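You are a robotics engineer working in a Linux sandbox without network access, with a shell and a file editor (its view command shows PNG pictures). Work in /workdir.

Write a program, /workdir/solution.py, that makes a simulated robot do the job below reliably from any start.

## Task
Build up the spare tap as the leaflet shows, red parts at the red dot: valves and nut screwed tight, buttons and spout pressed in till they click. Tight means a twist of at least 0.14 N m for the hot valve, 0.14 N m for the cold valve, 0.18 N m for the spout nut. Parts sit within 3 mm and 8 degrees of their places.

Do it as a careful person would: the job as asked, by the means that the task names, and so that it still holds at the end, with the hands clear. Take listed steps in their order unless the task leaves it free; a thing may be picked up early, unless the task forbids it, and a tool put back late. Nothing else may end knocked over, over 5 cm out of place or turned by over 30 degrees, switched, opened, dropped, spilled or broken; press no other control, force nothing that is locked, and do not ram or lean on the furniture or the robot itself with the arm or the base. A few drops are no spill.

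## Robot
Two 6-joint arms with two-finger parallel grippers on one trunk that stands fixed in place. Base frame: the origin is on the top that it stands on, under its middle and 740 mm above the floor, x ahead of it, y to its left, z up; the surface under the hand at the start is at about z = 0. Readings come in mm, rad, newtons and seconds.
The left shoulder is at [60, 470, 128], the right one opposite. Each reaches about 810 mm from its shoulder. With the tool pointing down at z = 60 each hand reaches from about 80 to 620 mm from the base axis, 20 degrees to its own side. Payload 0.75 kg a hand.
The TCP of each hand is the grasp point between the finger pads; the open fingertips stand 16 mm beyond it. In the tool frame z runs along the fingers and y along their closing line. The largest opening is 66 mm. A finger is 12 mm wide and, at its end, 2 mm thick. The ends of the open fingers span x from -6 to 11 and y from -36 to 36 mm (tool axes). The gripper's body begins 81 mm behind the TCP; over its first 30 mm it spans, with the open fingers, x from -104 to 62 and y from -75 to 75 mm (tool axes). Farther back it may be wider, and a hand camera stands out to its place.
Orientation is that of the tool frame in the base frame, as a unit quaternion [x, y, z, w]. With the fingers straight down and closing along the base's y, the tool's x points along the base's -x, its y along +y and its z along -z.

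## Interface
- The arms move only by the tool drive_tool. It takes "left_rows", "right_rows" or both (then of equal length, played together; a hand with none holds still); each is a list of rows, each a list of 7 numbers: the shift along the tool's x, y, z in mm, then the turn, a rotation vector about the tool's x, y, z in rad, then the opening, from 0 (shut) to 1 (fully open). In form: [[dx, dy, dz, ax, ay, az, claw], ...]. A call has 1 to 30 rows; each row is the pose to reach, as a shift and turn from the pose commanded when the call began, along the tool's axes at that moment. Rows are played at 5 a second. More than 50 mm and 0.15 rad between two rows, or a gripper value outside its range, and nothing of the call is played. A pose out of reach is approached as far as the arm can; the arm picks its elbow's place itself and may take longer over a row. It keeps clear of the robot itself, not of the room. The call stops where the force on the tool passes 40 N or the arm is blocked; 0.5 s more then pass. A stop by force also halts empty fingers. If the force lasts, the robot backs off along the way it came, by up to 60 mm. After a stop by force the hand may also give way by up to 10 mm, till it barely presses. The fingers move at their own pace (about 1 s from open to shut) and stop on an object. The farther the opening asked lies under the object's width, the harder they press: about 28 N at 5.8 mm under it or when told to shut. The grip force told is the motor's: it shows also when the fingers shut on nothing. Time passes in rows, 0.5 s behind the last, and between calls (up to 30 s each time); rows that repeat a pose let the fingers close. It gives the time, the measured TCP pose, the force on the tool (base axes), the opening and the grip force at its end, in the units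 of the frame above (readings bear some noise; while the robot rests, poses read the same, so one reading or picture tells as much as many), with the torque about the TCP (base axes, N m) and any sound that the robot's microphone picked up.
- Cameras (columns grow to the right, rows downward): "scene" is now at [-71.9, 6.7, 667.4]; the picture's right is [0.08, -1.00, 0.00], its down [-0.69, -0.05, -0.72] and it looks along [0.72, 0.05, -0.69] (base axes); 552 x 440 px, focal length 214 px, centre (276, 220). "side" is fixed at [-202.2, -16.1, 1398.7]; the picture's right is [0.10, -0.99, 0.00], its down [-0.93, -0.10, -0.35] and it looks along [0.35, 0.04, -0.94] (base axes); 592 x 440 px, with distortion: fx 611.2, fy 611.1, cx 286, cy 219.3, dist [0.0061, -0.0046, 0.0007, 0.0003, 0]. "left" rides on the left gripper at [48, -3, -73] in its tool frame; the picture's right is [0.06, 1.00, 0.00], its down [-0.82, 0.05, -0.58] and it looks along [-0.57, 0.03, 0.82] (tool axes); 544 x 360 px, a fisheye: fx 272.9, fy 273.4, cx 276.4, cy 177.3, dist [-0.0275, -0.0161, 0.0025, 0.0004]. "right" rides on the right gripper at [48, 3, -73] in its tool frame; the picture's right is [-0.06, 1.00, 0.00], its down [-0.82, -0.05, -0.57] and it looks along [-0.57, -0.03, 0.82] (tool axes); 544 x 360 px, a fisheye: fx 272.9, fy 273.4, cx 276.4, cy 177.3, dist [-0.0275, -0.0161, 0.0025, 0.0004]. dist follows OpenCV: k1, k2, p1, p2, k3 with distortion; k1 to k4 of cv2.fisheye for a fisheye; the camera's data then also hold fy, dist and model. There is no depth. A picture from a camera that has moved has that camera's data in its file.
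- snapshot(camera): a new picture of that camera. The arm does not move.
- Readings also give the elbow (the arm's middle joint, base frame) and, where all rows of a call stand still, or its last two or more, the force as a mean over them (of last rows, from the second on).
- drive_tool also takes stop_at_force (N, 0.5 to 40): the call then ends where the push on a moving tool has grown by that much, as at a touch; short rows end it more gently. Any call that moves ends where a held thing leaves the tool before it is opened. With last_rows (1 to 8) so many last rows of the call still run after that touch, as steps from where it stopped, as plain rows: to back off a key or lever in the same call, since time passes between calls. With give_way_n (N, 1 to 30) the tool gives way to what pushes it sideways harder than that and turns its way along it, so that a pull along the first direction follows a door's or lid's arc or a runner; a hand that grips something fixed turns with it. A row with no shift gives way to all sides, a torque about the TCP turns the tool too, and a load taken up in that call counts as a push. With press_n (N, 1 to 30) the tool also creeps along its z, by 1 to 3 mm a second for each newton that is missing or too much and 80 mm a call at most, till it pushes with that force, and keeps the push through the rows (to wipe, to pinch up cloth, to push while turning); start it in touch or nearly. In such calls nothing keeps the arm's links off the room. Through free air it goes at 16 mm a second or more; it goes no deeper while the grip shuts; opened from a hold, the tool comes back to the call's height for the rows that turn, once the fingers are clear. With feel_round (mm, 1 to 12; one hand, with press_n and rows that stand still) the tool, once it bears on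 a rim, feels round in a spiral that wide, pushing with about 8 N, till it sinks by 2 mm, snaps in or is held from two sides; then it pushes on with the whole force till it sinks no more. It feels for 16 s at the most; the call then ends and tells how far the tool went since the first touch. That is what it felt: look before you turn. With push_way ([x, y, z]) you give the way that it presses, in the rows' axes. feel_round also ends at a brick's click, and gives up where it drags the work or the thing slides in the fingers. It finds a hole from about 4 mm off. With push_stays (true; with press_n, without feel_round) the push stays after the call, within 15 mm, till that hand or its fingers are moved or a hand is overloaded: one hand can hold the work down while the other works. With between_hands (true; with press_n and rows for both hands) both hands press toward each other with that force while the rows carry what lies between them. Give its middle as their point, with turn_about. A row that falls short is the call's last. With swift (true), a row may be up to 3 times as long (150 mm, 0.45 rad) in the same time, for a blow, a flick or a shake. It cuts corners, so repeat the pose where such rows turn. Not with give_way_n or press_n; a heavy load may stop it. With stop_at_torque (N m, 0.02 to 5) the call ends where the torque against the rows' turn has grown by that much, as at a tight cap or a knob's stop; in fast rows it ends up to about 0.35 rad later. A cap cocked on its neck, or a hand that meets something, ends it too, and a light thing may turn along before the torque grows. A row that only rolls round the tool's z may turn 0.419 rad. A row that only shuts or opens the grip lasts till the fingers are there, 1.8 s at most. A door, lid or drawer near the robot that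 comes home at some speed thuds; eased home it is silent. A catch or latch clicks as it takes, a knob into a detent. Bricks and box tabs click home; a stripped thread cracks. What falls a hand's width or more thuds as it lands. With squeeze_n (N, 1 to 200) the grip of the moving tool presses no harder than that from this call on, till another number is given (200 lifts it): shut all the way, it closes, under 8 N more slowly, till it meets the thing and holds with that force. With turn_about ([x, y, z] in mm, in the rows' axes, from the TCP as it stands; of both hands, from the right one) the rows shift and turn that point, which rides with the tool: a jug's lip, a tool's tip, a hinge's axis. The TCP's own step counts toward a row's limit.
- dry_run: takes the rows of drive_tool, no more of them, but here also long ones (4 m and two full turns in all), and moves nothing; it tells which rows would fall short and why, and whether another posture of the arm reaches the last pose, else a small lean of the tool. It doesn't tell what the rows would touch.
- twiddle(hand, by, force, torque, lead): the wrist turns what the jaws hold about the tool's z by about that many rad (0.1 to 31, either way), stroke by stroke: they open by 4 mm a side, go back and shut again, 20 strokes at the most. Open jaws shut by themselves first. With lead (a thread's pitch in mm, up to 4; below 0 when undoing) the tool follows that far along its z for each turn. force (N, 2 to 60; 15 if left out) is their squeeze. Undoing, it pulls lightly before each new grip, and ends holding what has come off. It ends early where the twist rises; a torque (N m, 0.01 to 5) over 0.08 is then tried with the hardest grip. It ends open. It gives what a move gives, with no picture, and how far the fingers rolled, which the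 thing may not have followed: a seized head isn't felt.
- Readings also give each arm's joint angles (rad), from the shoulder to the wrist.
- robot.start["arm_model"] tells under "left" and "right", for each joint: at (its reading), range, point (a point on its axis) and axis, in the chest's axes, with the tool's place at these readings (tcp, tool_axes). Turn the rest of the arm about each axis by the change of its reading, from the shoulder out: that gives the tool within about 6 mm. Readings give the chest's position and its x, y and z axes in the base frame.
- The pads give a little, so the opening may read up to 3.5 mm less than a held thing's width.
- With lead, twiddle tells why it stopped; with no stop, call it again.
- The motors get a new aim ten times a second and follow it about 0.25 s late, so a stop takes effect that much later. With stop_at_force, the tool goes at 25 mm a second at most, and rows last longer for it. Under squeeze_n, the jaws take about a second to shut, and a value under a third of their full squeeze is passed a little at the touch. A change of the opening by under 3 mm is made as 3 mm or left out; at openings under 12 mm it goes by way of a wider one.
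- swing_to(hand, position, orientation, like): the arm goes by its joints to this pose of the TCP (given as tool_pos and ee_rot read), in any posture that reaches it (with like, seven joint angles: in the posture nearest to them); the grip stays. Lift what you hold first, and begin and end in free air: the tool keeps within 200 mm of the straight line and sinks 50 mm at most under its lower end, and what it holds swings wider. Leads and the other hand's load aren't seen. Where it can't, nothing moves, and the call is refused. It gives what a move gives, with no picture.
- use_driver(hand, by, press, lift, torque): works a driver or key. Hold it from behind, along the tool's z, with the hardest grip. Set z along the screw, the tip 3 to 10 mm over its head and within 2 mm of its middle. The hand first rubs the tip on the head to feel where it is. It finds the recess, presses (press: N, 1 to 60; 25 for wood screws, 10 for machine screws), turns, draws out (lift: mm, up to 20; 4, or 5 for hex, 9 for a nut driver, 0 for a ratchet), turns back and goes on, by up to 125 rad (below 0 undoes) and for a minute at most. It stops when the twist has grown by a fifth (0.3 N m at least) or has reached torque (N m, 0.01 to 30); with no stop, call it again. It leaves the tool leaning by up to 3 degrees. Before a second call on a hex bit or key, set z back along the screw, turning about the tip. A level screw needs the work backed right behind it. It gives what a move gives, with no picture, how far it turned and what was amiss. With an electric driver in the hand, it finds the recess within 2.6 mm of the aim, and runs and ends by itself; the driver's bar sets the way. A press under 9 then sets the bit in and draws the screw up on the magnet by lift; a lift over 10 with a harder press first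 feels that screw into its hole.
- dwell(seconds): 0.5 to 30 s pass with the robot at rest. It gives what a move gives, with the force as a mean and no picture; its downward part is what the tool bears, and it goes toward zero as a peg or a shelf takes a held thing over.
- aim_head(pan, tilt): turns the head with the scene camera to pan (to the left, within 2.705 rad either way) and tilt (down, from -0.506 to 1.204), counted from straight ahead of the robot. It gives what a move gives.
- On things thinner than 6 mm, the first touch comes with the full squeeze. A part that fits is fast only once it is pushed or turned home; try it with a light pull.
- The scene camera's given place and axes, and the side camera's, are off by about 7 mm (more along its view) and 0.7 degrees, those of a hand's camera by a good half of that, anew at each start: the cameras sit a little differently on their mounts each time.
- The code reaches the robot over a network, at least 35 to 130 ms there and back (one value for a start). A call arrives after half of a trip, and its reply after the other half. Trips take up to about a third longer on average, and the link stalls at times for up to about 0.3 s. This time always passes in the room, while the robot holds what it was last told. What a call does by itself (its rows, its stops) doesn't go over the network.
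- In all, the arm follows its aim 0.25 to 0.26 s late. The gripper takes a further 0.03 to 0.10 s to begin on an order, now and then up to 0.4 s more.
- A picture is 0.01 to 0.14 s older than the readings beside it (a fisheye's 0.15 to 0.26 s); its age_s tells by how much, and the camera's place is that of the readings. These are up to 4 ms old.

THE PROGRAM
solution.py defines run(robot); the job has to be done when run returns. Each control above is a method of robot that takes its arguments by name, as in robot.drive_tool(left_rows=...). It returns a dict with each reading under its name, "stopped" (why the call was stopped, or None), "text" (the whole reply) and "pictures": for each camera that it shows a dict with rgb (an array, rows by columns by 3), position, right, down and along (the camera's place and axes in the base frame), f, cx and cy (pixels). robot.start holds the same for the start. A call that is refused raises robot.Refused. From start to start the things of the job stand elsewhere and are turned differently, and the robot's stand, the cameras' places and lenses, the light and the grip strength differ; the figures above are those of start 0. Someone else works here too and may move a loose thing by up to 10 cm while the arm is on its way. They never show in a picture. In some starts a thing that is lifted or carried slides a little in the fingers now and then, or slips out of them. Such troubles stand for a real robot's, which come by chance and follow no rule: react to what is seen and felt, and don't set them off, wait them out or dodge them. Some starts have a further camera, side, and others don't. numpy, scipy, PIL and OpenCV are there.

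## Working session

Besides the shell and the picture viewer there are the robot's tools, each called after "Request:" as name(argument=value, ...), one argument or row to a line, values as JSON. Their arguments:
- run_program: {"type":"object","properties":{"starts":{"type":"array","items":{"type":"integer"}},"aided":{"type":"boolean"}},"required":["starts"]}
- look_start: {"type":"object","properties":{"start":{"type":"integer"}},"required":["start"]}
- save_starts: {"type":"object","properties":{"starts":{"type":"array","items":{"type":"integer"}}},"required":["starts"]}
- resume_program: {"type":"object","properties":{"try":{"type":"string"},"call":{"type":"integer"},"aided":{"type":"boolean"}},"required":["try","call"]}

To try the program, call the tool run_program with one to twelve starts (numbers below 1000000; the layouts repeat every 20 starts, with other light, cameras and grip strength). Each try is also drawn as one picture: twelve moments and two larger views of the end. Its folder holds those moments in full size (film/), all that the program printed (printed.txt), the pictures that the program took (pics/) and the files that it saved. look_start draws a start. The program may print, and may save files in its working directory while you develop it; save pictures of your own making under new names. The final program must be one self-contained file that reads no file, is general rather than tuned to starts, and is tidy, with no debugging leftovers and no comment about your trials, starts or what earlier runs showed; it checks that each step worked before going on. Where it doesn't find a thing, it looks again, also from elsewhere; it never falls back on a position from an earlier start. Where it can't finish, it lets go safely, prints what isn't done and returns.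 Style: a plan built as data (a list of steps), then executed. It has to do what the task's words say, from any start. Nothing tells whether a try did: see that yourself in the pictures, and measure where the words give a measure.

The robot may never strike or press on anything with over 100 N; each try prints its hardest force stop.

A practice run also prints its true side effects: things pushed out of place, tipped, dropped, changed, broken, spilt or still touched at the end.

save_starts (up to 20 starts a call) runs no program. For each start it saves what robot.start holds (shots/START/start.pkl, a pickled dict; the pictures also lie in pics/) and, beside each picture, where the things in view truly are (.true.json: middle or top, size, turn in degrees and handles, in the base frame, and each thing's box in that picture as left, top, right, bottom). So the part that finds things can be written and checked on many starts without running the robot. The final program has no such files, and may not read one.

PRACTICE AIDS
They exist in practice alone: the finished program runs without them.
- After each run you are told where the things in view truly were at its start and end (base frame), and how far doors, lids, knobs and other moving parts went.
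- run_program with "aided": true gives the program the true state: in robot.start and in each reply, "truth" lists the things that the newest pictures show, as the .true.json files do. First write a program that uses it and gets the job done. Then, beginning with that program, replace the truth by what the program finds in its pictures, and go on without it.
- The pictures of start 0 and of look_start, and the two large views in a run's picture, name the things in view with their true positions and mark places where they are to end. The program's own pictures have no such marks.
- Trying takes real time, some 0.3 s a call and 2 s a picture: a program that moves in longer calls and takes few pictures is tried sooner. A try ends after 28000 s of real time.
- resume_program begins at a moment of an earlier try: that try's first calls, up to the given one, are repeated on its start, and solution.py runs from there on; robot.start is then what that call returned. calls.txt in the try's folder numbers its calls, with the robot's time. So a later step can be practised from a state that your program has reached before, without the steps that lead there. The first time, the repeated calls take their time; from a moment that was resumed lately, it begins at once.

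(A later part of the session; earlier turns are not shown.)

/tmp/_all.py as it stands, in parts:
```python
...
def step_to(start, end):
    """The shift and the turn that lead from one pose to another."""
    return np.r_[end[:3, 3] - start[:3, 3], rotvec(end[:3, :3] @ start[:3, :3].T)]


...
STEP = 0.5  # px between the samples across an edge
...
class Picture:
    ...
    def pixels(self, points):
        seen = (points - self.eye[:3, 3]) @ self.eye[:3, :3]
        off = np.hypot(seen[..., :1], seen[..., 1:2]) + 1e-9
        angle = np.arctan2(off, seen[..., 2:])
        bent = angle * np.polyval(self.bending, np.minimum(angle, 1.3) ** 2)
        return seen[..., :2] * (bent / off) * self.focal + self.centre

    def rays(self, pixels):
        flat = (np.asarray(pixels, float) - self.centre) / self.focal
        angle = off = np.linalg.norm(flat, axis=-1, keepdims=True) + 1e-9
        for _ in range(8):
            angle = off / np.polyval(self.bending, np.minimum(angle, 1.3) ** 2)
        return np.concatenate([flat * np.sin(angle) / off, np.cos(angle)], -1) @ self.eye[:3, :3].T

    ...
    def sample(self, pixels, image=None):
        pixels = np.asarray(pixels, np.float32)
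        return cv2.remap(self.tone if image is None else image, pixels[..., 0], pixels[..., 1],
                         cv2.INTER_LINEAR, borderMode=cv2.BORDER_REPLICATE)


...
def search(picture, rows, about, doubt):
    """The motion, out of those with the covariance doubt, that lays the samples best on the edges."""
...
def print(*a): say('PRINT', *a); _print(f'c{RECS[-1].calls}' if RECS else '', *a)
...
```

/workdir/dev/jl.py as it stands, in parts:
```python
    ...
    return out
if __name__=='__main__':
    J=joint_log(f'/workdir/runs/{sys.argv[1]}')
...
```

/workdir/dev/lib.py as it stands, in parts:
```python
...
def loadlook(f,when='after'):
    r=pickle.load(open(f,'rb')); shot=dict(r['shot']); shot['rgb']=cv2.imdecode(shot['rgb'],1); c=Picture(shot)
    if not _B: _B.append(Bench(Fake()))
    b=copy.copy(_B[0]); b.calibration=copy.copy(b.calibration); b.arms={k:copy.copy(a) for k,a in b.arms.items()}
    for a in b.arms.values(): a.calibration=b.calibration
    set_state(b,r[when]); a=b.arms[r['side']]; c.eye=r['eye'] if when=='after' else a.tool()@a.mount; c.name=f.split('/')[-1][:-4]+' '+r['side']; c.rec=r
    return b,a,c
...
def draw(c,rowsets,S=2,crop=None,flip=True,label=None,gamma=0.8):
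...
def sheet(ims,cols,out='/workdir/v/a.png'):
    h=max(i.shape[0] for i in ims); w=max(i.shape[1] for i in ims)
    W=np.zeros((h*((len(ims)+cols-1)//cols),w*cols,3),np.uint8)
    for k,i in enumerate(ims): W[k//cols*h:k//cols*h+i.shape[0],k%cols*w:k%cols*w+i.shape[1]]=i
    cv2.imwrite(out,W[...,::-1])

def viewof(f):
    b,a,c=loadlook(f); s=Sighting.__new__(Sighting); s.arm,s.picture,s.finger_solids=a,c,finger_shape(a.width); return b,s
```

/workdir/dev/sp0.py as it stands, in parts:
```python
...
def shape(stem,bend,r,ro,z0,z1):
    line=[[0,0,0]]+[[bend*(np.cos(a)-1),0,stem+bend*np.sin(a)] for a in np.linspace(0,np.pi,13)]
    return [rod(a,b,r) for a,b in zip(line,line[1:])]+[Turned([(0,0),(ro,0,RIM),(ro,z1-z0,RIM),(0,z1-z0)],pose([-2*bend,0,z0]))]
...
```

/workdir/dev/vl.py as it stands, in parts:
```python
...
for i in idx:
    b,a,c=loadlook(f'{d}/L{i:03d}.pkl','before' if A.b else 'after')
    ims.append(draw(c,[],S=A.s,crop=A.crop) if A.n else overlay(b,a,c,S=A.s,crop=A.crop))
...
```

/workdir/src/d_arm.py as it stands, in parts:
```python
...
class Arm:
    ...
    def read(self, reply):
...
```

Request:
run_program(
  starts=[26,28,31,39],
  aided=true,
)

```text
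start 26: the program ran to its end; ended at 449 s after 244 calls; force stops 0; side effects: none; picture: runs/060_start26/film.png
truly, at the start (base frame, mm): valve jumper middle [223.0, 140.0, 42.0], turned -90.0 degrees; fibre washer middle [223.0, 80.0, 35.0], turned -90.0 degrees; valve shroud middle [368.0, 145.0, 41.0], turned -90.0 degrees; cross head middle [338.0, 240.0, 33.0], turned -110.0 degrees; valve jumper middle [223.0, -180.0, 42.0], turned -90.0 degrees; fibre washer middle [223.0, -120.0, 35.0], turned -90.0 degrees; valve shroud middle [368.0, -185.0, 41.0], turned -90.0 degrees; cross head middle [338.0, -280.0, 33.0], turned -70.0 degrees; spout seal middle [223.0, 15.0, 36.0], turned -90.0 degrees; hot valve middle [298.0, 155.0, 60.0], turned -90.0 degrees; index button middle [253.0, 225.0, 30.0], turned -90.0 degrees; cold valve middle [298.0, -195.0, 60.0], turned -90.0 degrees; index button middle [253.0, -265.0, 30.0], turned -90.0 degrees; spout nut middle [223.0, -55.0, 33.0], turned -90.0 degrees; swan neck spout middle [425.0, -205.0, 117.0], turned 180.0 degrees; mixer body middle [350.0, -20.0, 56.0], turned -90.0 degrees
truly, at the end (base frame, mm): valve jumper middle [323.0, 55.0, 78.0], turned -65.0 degrees; fibre washer middle [223.0, 79.0, 35.0], turned -90.0 degrees; valve shroud middle [358.0, 131.0, 41.0], turned -95.0 degrees; cross head middle [296.0, 111.0, 33.0], turned -135.0 degrees; valve jumper middle [265.0, -141.0, 42.0], turned -90.0 degrees; fibre washer middle [272.0, -104.0, 25.0], turned -50.0 degrees; valve shroud middle [373.0, -205.0, 41.0], turned -91.0 degrees; cross head middle [329.0, -251.0, 33.0], turned -70.0 degrees; spout seal middle [321.0, -19.0, 90.0], turned -105.0 degrees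; hot valve middle [323.0, 55.0, 113.0], turned -105.0 degrees; index button middle [253.0, 225.0, 30.0], turned -90.0 degrees; cold valve middle [380.0, -169.0, 35.0], turned 177.0 degrees; index button middle [254.0, -265.0, 30.0], turned -90.0 degrees; spout nut middle [236.0, -25.0, 33.0], turned -93.0 degrees; swan neck spout middle [430.0, -90.0, 35.0], turned -156.0 degrees; mixer body middle [350.0, -20.0, 56.0], turned -90.0 degrees
c58 washer setback the right arm stopped: stopped in row 6 (right hand): the held thing left the tool; the commanded pose is now the measured one
c184 head setback the head isn't where it was
c244 wall 474 cpu 85

start 28: the program ran to its end; ended at 458 s after 253 calls; force stops 0; side effects: none; picture: runs/060_start28/film.png
truly, at the start (base frame, mm): valve jumper middle [223.0, 90.0, 42.0], turned -90.0 degrees; fibre washer middle [223.0, 30.0, 35.0], turned -90.0 degrees; valve shroud middle [368.0, 95.0, 41.0], turned -90.0 degrees; cross head middle [338.0, 190.0, 33.0], turned -110.0 degrees; valve jumper middle [223.0, -230.0, 42.0], turned -90.0 degrees; fibre washer middle [223.0, -170.0, 35.0], turned -90.0 degrees; valve shroud middle [368.0, -235.0, 41.0], turned -90.0 degrees; cross head middle [338.0, -330.0, 33.0], turned -70.0 degrees; spout seal middle [223.0, -35.0, 36.0], turned -90.0 degrees; hot valve middle [298.0, 105.0, 60.0], turned -90.0 degrees; index button middle [253.0, 175.0, 30.0], turned -90.0 degrees; cold valve middle [298.0, -245.0, 60.0], turned -90.0 degrees; index button middle [253.0, -315.0, 30.0], turned -90.0 degrees; spout nut middle [223.0, -105.0, 33.0], turned -90.0 degrees; swan neck spout middle [425.0, -255.0, 117.0], turned 180.0 degrees; mixer body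 middle [350.0, -70.0, 56.0], turned -90.0 degrees
truly, at the end (base frame, mm): valve jumper middle [323.0, 4.0, 78.0], turned -118.0 degrees; fibre washer middle [223.0, 31.0, 35.0], turned -90.0 degrees; valve shroud middle [376.0, 87.0, 41.0], turned -97.0 degrees; cross head middle [342.0, 63.0, 36.0], turned -110.0 degrees; valve jumper middle [266.0, -191.0, 42.0], turned -97.0 degrees; fibre washer middle [323.0, -145.0, 81.0], turned -90.0 degrees; valve shroud middle [676.0, -56.0, 19.0], turned -160.0 degrees; cross head middle [336.0, -327.0, 33.0], turned -75.0 degrees; spout seal middle [266.0, -54.0, 26.0], turned -62.0 degrees; hot valve middle [242.0, 125.0, 35.0], turned -52.0 degrees; index button middle [255.0, 172.0, 30.0], turned -91.0 degrees; cold valve middle [301.0, -185.0, 48.0], turned -124.0 degrees; index button middle [253.0, -315.0, 30.0], turned -90.0 degrees; spout nut middle [242.0, -82.0, 33.0], turned -74.0 degrees; swan neck spout middle [378.0, -86.0, 67.0], turned -135.0 degrees; mixer body middle [349.0, -70.0, 56.0], turned -90.0 degrees
c85 valve setback the left arm stopped: stopped in row 6 (left hand): the held thing left the tool; the commanded pose is now the measured one
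c253 wall 503 cpu 89

start 31: the program ran to its end; ended at 444 s after 243 calls; force stops 0; side effects: none; picture: runs/060_start31/film.png
truly, at the start (base frame, mm): valve jumper middle [273.0, 190.0, 42.0], turned -90.0 degrees; fibre washer middle [273.0, 130.0, 35.0], turned -90.0 degrees; valve shroud middle [418.0, 195.0, 41.0], turned -90.0 degrees; cross head middle [388.0, 290.0, 33.0], turned -110.0 degrees; valve jumper middle [273.0, -130.0, 42.0], turned -90.0 degrees; fibre washer middle [273.0, -70.0, 35.0], turned -90.0 degrees; valve shroud middle [418.0, -135.0, 41.0], turned -90.0 degrees; cross head middle [388.0, -230.0, 33.0], turned -70.0 degrees; spout seal middle [273.0, 65.0, 36.0], turned -90.0 degrees; hot valve middle [348.0, 205.0, 60.0], turned -90.0 degrees; index button middle [303.0, 275.0, 30.0], turned -90.0 degrees; cold valve middle [348.0, -145.0, 60.0], turned -90.0 degrees; index button middle [303.0, -215.0, 30.0], turned -90.0 degrees; spout nut middle [273.0, -5.0, 33.0], turned -90.0 degrees; swan neck spout middle [475.0, -155.0, 117.0], turned -180.0 degrees; mixer body middle [399.0, 30.0, 56.0], turned -90.0 degrees
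truly, at the end (base frame, mm): valve jumper middle [373.0, 105.0, 78.0], turned -75.0 degrees; fibre washer middle [273.0, 131.0, 35.0], turned -90.0 degrees; valve shroud middle [416.0, 191.0, 41.0], turned -95.0 degrees; cross head middle [376.0, 147.0, 43.0], turned 36.0 degrees; valve jumper middle [294.0, -101.0, 31.0], turned -53.0 degrees; fibre washer middle [373.0, -45.0, 81.0], turned -91.0 degrees; valve shroud middle [452.0, -100.0, 43.0], turned -20.0 degrees; cross head middle [386.0, -230.0, 33.0], turned -76.0 degrees; spout seal middle [319.0, 40.0, 26.0], turned -53.0 degrees; hot valve middle [373.0, 105.0, 113.0], turned -105.0 degrees; index button middle [303.0, 274.0, 30.0], turned -90.0 degrees; cold valve middle [362.0, -113.0, 59.0], turned -86.0 degrees; index button middle [246.0, -270.0, 30.0], turned -87.0 degrees; spout nut middle [286.0, -1.0, 33.0], turned -91.0 degrees; swan neck spout middle [473.0, -30.0, 54.0], turned -127.0 degrees; mixer body middle [399.0, 30.0, 56.0], turned -90.0 degrees
c194 button setback the button isn't where it was
c243 wall 492 cpu 89

start 39: the program ran to its end; ended at 432 s after 238 calls; force stops 0; side effects: none; picture: runs/060_start39/film.png
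truly, at the start (base frame, mm): valve jumper middle [223.0, 140.0, 42.0], turned -90.0 degrees; fibre washer middle [223.0, 80.0, 35.0], turned -90.0 degrees; valve shroud middle [368.0, 145.0, 41.0], turned -90.0 degrees; cross head middle [338.0, 240.0, 33.0], turned -110.0 degrees; valve jumper middle [223.0, -180.0, 42.0], turned -90.0 degrees; fibre washer middle [223.0, -120.0, 35.0], turned -90.0 degrees; valve shroud middle [368.0, -185.0, 41.0], turned -90.0 degrees; cross head middle [338.0, -280.0, 33.0], turned -70.0 degrees; spout seal middle [223.0, 15.0, 36.0], turned -90.0 degrees; hot valve middle [298.0, 155.0, 60.0], turned -90.0 degrees; index button middle [253.0, 225.0, 30.0], turned -90.0 degrees; cold valve middle [298.0, -195.0, 60.0], turned -90.0 degrees; index button middle [253.0, -265.0, 30.0], turned -90.0 degrees; spout nut middle [223.0, -55.0, 33.0], turned -90.0 degrees; swan neck spout middle [425.0, -205.0, 117.0], turned -180.0 degrees; mixer body middle [350.0, -20.0, 56.0], turned -90.0 degrees
truly, at the end (base frame, mm): valve jumper middle [323.0, 56.0, 78.0], turned -87.0 degrees; fibre washer middle [223.0, 80.0, 35.0], turned -91.0 degrees; valve shroud middle [375.0, 150.0, 41.0], turned -94.0 degrees; cross head middle [334.0, 120.0, 33.0], turned -89.0 degrees; valve jumper middle [226.0, -260.0, 42.0], turned -71.0 degrees; fibre washer middle [324.0, -100.0, 83.0], turned -68.0 degrees; valve shroud middle [339.0, -217.0, 43.0], turned -40.0 degrees; cross head middle [336.0, -279.0, 33.0], turned -73.0 degrees; spout seal middle [317.0, -17.0, 89.0], turned -104.0 degrees; hot valve middle [323.0, 55.0, 113.0], turned -105.0 degrees; index button middle [257.0, 220.0, 30.0], turned -90.0 degrees; cold valve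 middle [312.0, -146.0, 59.0], turned -83.0 degrees; index button middle [253.0, -266.0, 30.0], turned -90.0 degrees; spout nut middle [225.0, -56.0, 33.0], turned -92.0 degrees; swan neck spout middle [380.0, -40.0, 54.0], turned -169.0 degrees; mixer body middle [350.0, -20.0, 56.0], turned -90.0 degrees
c38 jumper setback the jumper isn't where it was
c238 wall 480 cpu 86
```

```bash
cd /workdir && python3 - <<'E'
import glob,re
for f in sorted(glob.glob('runs/060*/trace.txt')):
    T=open(f).read(); print(f[5:16], re.findall(r'VIEWS (\d+)',T), ' '.join(f'{k[:3]}{s}' for n,k,s in re.findall(r'DROP (\d+) (\w+) ([\d.]+)',T)))
    truth=eval(re.search(r'END (.*)',T).group(1))
    print('   ',[(t['name'].split()[-1],t['tilt']) for t in truth if t['tilt']>1])
print(truth[0])
E
cd dev; export OMP_NUM_THREADS=1 OPENBLAS_NUM_THREADS=1; cat > b1.py <<'E'
from lib import *
import re
ims=[]
for s in (26,28,31,39):
    n=int(re.findall(r'VIEWS (\d+)',open(f'/workdir/runs/060_start{s}/trace.txt').read())[1])
    for i in (2,3,5):
        b,a,c=loadlook(f'/workdir/runs/060_start{s}/L{n+i:03d}.pkl'); ims.append(draw(c,[],S=1))
sheet(ims,3)
E
python3 b1.py
```

```text
060_start26 ['44', '77'] jum1.23 jum0.64 was0.3 val1.29 val0.66 sea0.9 nut0.55 shr0.31 shr0.36 hea0.79 but0.01 but0.38 spo0.63
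    [('head', 180), ('seal', 23), ('valve', 99), ('spout', 65)]
060_start28 ['44', '80'] jum1.23 jum0.64 was1.09 was0.3 val0.66 sea0.9 nut0.55 shr0.31 shr0.36 hea0.79 hea0.03 but0.01 but0.38 spo0.63
    [('head', 17), ('shroud', 90), ('valve', 99), ('valve', 64), ('spout', 75)]
060_start31 ['45', '78'] jum1.23 jum0.64 was1.09 was0.3 val1.29 val0.66 sea0.9 nut0.55 shr0.31 shr0.36 hea0.79 hea0.03 but0.38 spo0.63
    [('head', 137), ('jumper', 101), ('shroud', 90), ('spout', 88)]
060_start39 ['42', '78'] jum1.23 was1.09 was0.3 val1.29 val0.66 sea0.9 nut0.55 shr0.31 shr0.36 hea0.79 hea0.03 but0.01 but0.38 spo0.63
    [('washer', 10), ('shroud', 90), ('spout', 47)]
{'name': 'valve jumper', 'centre': [323.0, 56.0, 78.0], 'size': [18.0, 18.0, 35.0], 'yaw': -87.0, 'tilt': 0, 'foot_top_z': [60.0, 95.0]}
```

View /workdir/v/a.png

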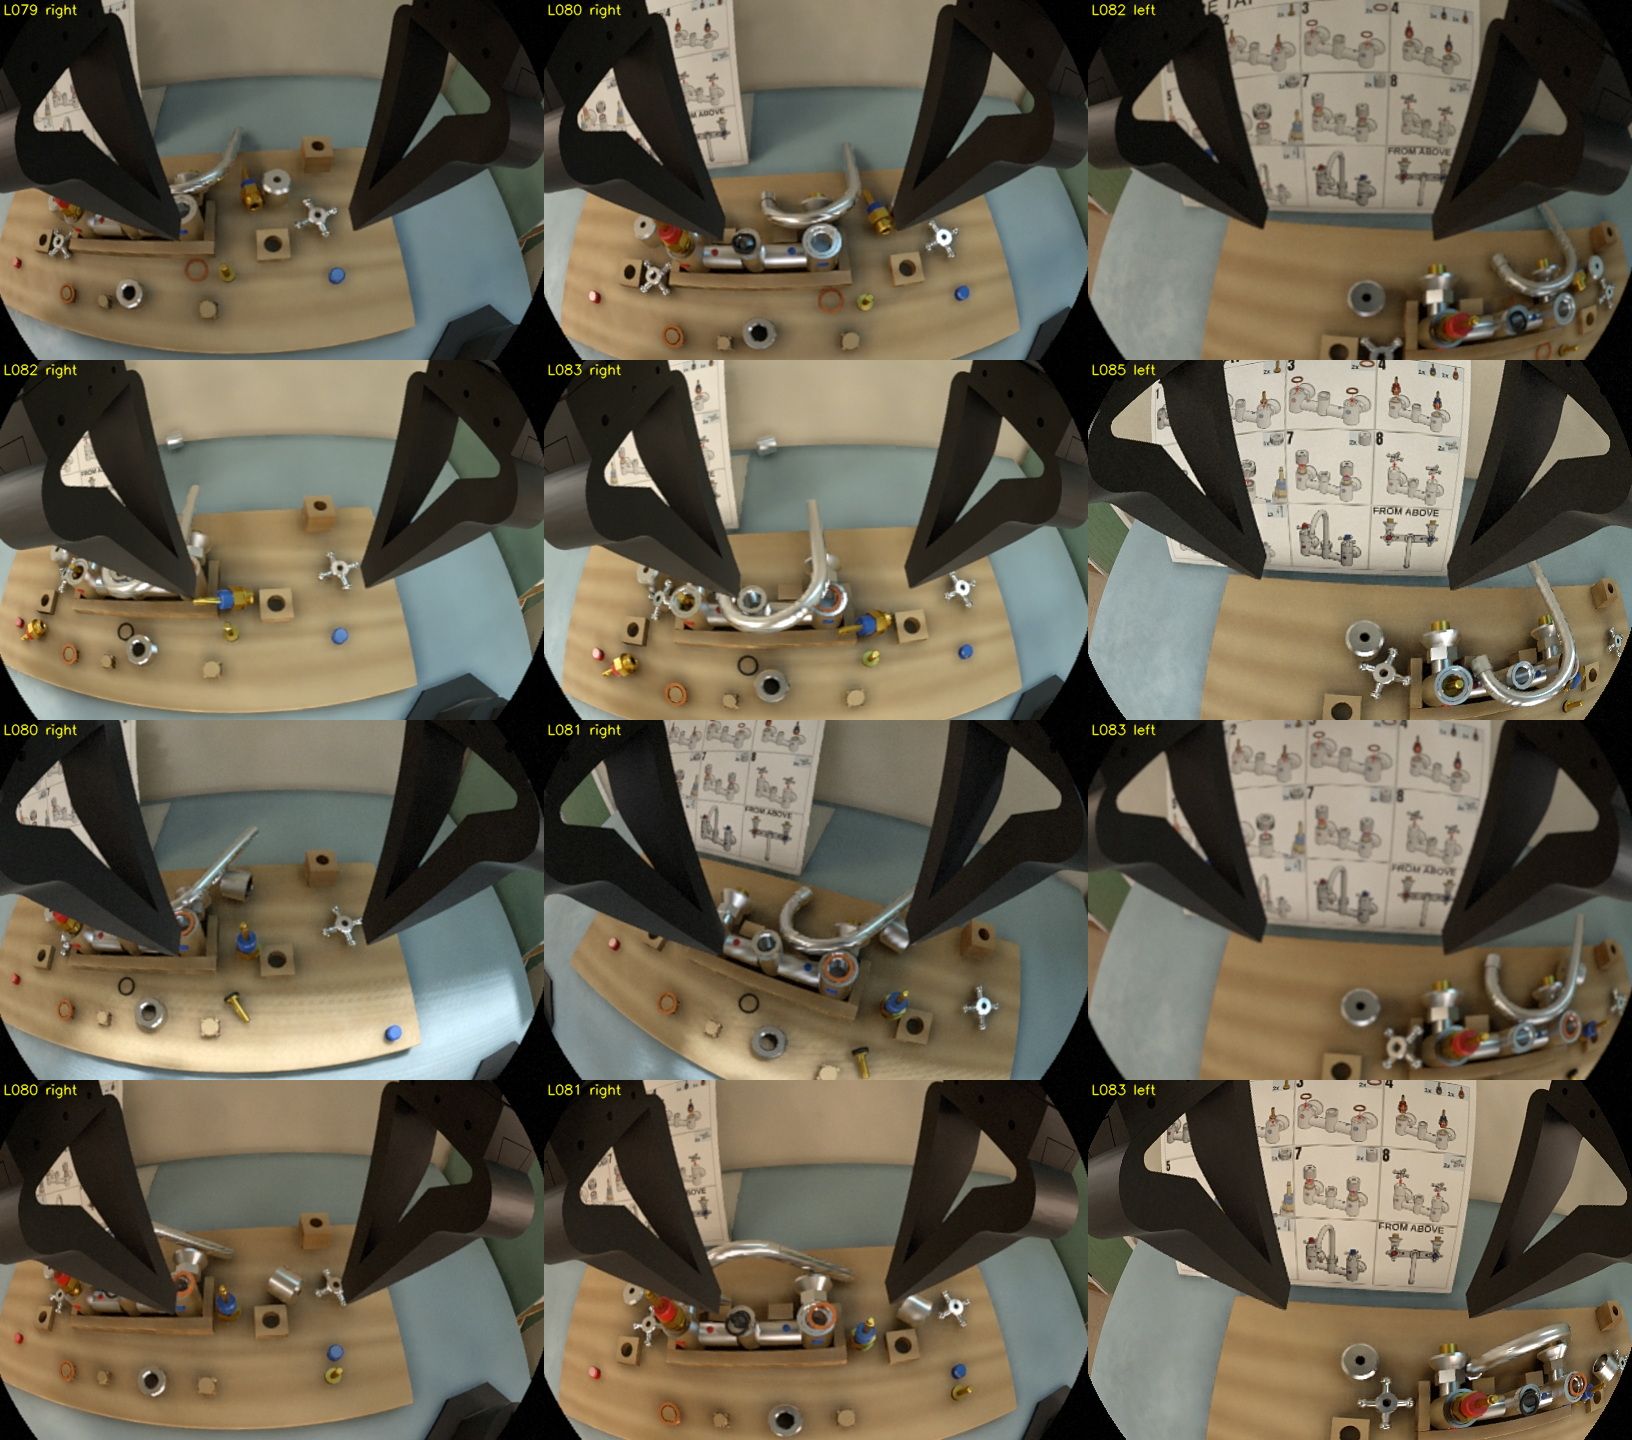

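```bash
cd /workdir && cat > dev/slides.py <<'E'
import glob,re,sys,numpy as np
np.set_printoptions(precision=1,suppress=True)
n=0
for f in sorted(sum((glob.glob(f'/workdir/runs/{p}*/trace.txt') for p in sys.argv[1:]),[])):
    last=None
    for l in open(f):
        m=re.search(r'^ *(L\d+) .*\| (\w+) m([\d.]+).* at\[(.*?)\].*? hand\[(.*?)\] true\[(.*?)\] (\S+) (\S+)',l)
        if m:
            at,hand,true=(np.array(m.group(k).split(),float) for k in (4,5,6)); z=hand[2]+at[2]-true[2]; n+=1
            if m.group(2)!='spout' and last and (abs(z-last[0])>1.6 or abs(float(m.group(8))-last[2])>5): print(f[14:26],m.group(1),m.group(2),'z',round(last[0],1),'->',round(z,1),'est',last[1],hand,'tilt',last[2],m.group(8),'m',m.group(3))
            last=(z,hand,float(m.group(8)))
        elif re.search(r'^ *L\d+|STEP',l): last=None
print(n)
E
python3 dev/slides.py 04 05 06; grep -h 'left the tool' runs/*/trace.txt | grep -v PRINT | cut -c1-80
```

```text
043_start0/t L67 seal z 16.3 -> 15.7 est [ 4.2  0.1 12.7] [ 4.1  0.2 12.5] tilt 4.0 11 m 0.14
043_start0/t L73 seal z 16.1 -> 16.0 est [5.9 0.1 9.8] [6.1 0.3 9.3] tilt 2.0 9 m 0.15
043_start0/t L79 seal z 16.3 -> 16.2 est [7.6 0.6 8.9] [7.2 0.6 8.2] tilt 9.0 16 m 0.14
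050_start1/t L80 seal z 13.9 -> 14.1 est [ 2.9 -0.1  9.1] [ 2.8 -0.1  9.1] tilt 14.0 7 m 0.16
050_start11/ L73 nut z 21.6 -> 23.5 est [ 0.1 -0.  20.6] [ 0.1 -0.  20.4] tilt 0.0 0 m 0.27
050_start11/ L74 nut z 23.5 -> 21.8 est [ 0.1 -0.  20.4] [ 0.  -0.  20.3] tilt 0.0 1 m 0.28
050_start3/t L16 jumper z 41.0 -> 42.7 est [ 1.9 -0.1 40.7] [ 1.6  0.  40.5] tilt 0.0 0 m 0.28
050_start3/t L94 shroud z 34.1 -> 36.5 est [ 3.2  0.2 33.5] [ 3.2  0.1 35.3] tilt 1.0 1 m 0.33
060_start28/ L23 washer z 14.9 -> 17.3 est [ 2.9 -0.1 15.5] [ 2.9 -0.1 16.5] tilt 0.0 0 m 0.28
678
   [298 drive_tool] stopped in row 4 (right hand): the held thing left the tool;
SETBACK the right arm stopped: stopped in row 4 (right hand): the held thing lef
   [83 drive_tool] stopped in row 7 (left hand): the held thing left the tool; t
   [92 drive_tool] stopped in row 6 (left hand): the held thing left the tool; t
   [111 drive_tool] heard: thud | stopped in row 7 (left hand): the held thing l
   [99 drive_tool] stopped in row 5 (left hand): the held thing left the tool; t
   [58 drive_tool] stopped in row 6 (right hand): the held thing left the tool; 
   [85 drive_tool] stopped in row 6 (left hand): the held thing left the tool; t
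```

```bash
cd /workdir/dev; export OMP_NUM_THREADS=1 OPENBLAS_NUM_THREADS=1; cat > n1.py <<'E'
from lib import *
import re
def pairs(s,batch,run='060'):
    d=f'/workdir/runs/{run}_start{s}'; n=int(re.findall(r'VIEWS (\d+)',open(d+'/trace.txt').read())[batch])
    old=[viewof(f'{d}/L{i:03d}.pkl') for i in range(2,10)]; new=[viewof(f'{d}/L{n+i:03d}.pkl') for i in range(8)]
    return [(b,v,*min(old,key=lambda o:np.linalg.norm(o[1].picture.eye[:3,3]-v.picture.eye[:3,3]))) for b,v in new]
def change(now,before):
    h,w=now.rgb.shape[:2]; rays=now.rays(np.mgrid[:w,:h].T)
    eye=now.eye[:3,3]; pts=eye+rays*((20-eye[2])/np.minimum(rays[...,2:],-0.1))
    old=before.sample(before.pixels(pts)); old+=np.median(now.tone-old,axis=(0,1))
    k=np.ones((3,3),np.uint8)
    d=np.maximum(np.maximum(now.tone-cv2.dilate(old,k),cv2.erode(old,k)-now.tone),0)
    return np.linalg.norm(d,axis=-1)
if __name__=='__main__':
  ims=[]
  for s,i in ((28,2),(31,5),(39,3),(26,4)):
    b,v,ob,o=pairs(s,0)[i]; print(step_to(o.picture.eye,v.picture.eye)*[1,1,1,57,57,57])
    d=change(v.picture,o.picture)
    ims+=[draw(o.picture,[],S=1),draw(v.picture,[],S=1),np.repeat(np.clip(d*700,0,255).astype(np.uint8)[::-1,::-1,None],3,2)]
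  sheet(ims,3)
E
python3 n1.py
```

```text
 [-0.5 -0.1  1.6  0.4  0.1  0.1]
 [ 2.3  1.8 -1.7 -0.   0.   0. ]
 [-0.7 -1.5 -1.4 -0.1 -0.3  0.1]
 [ 0.7  0.6 -1.2  0.   0.2 -0.2]
```

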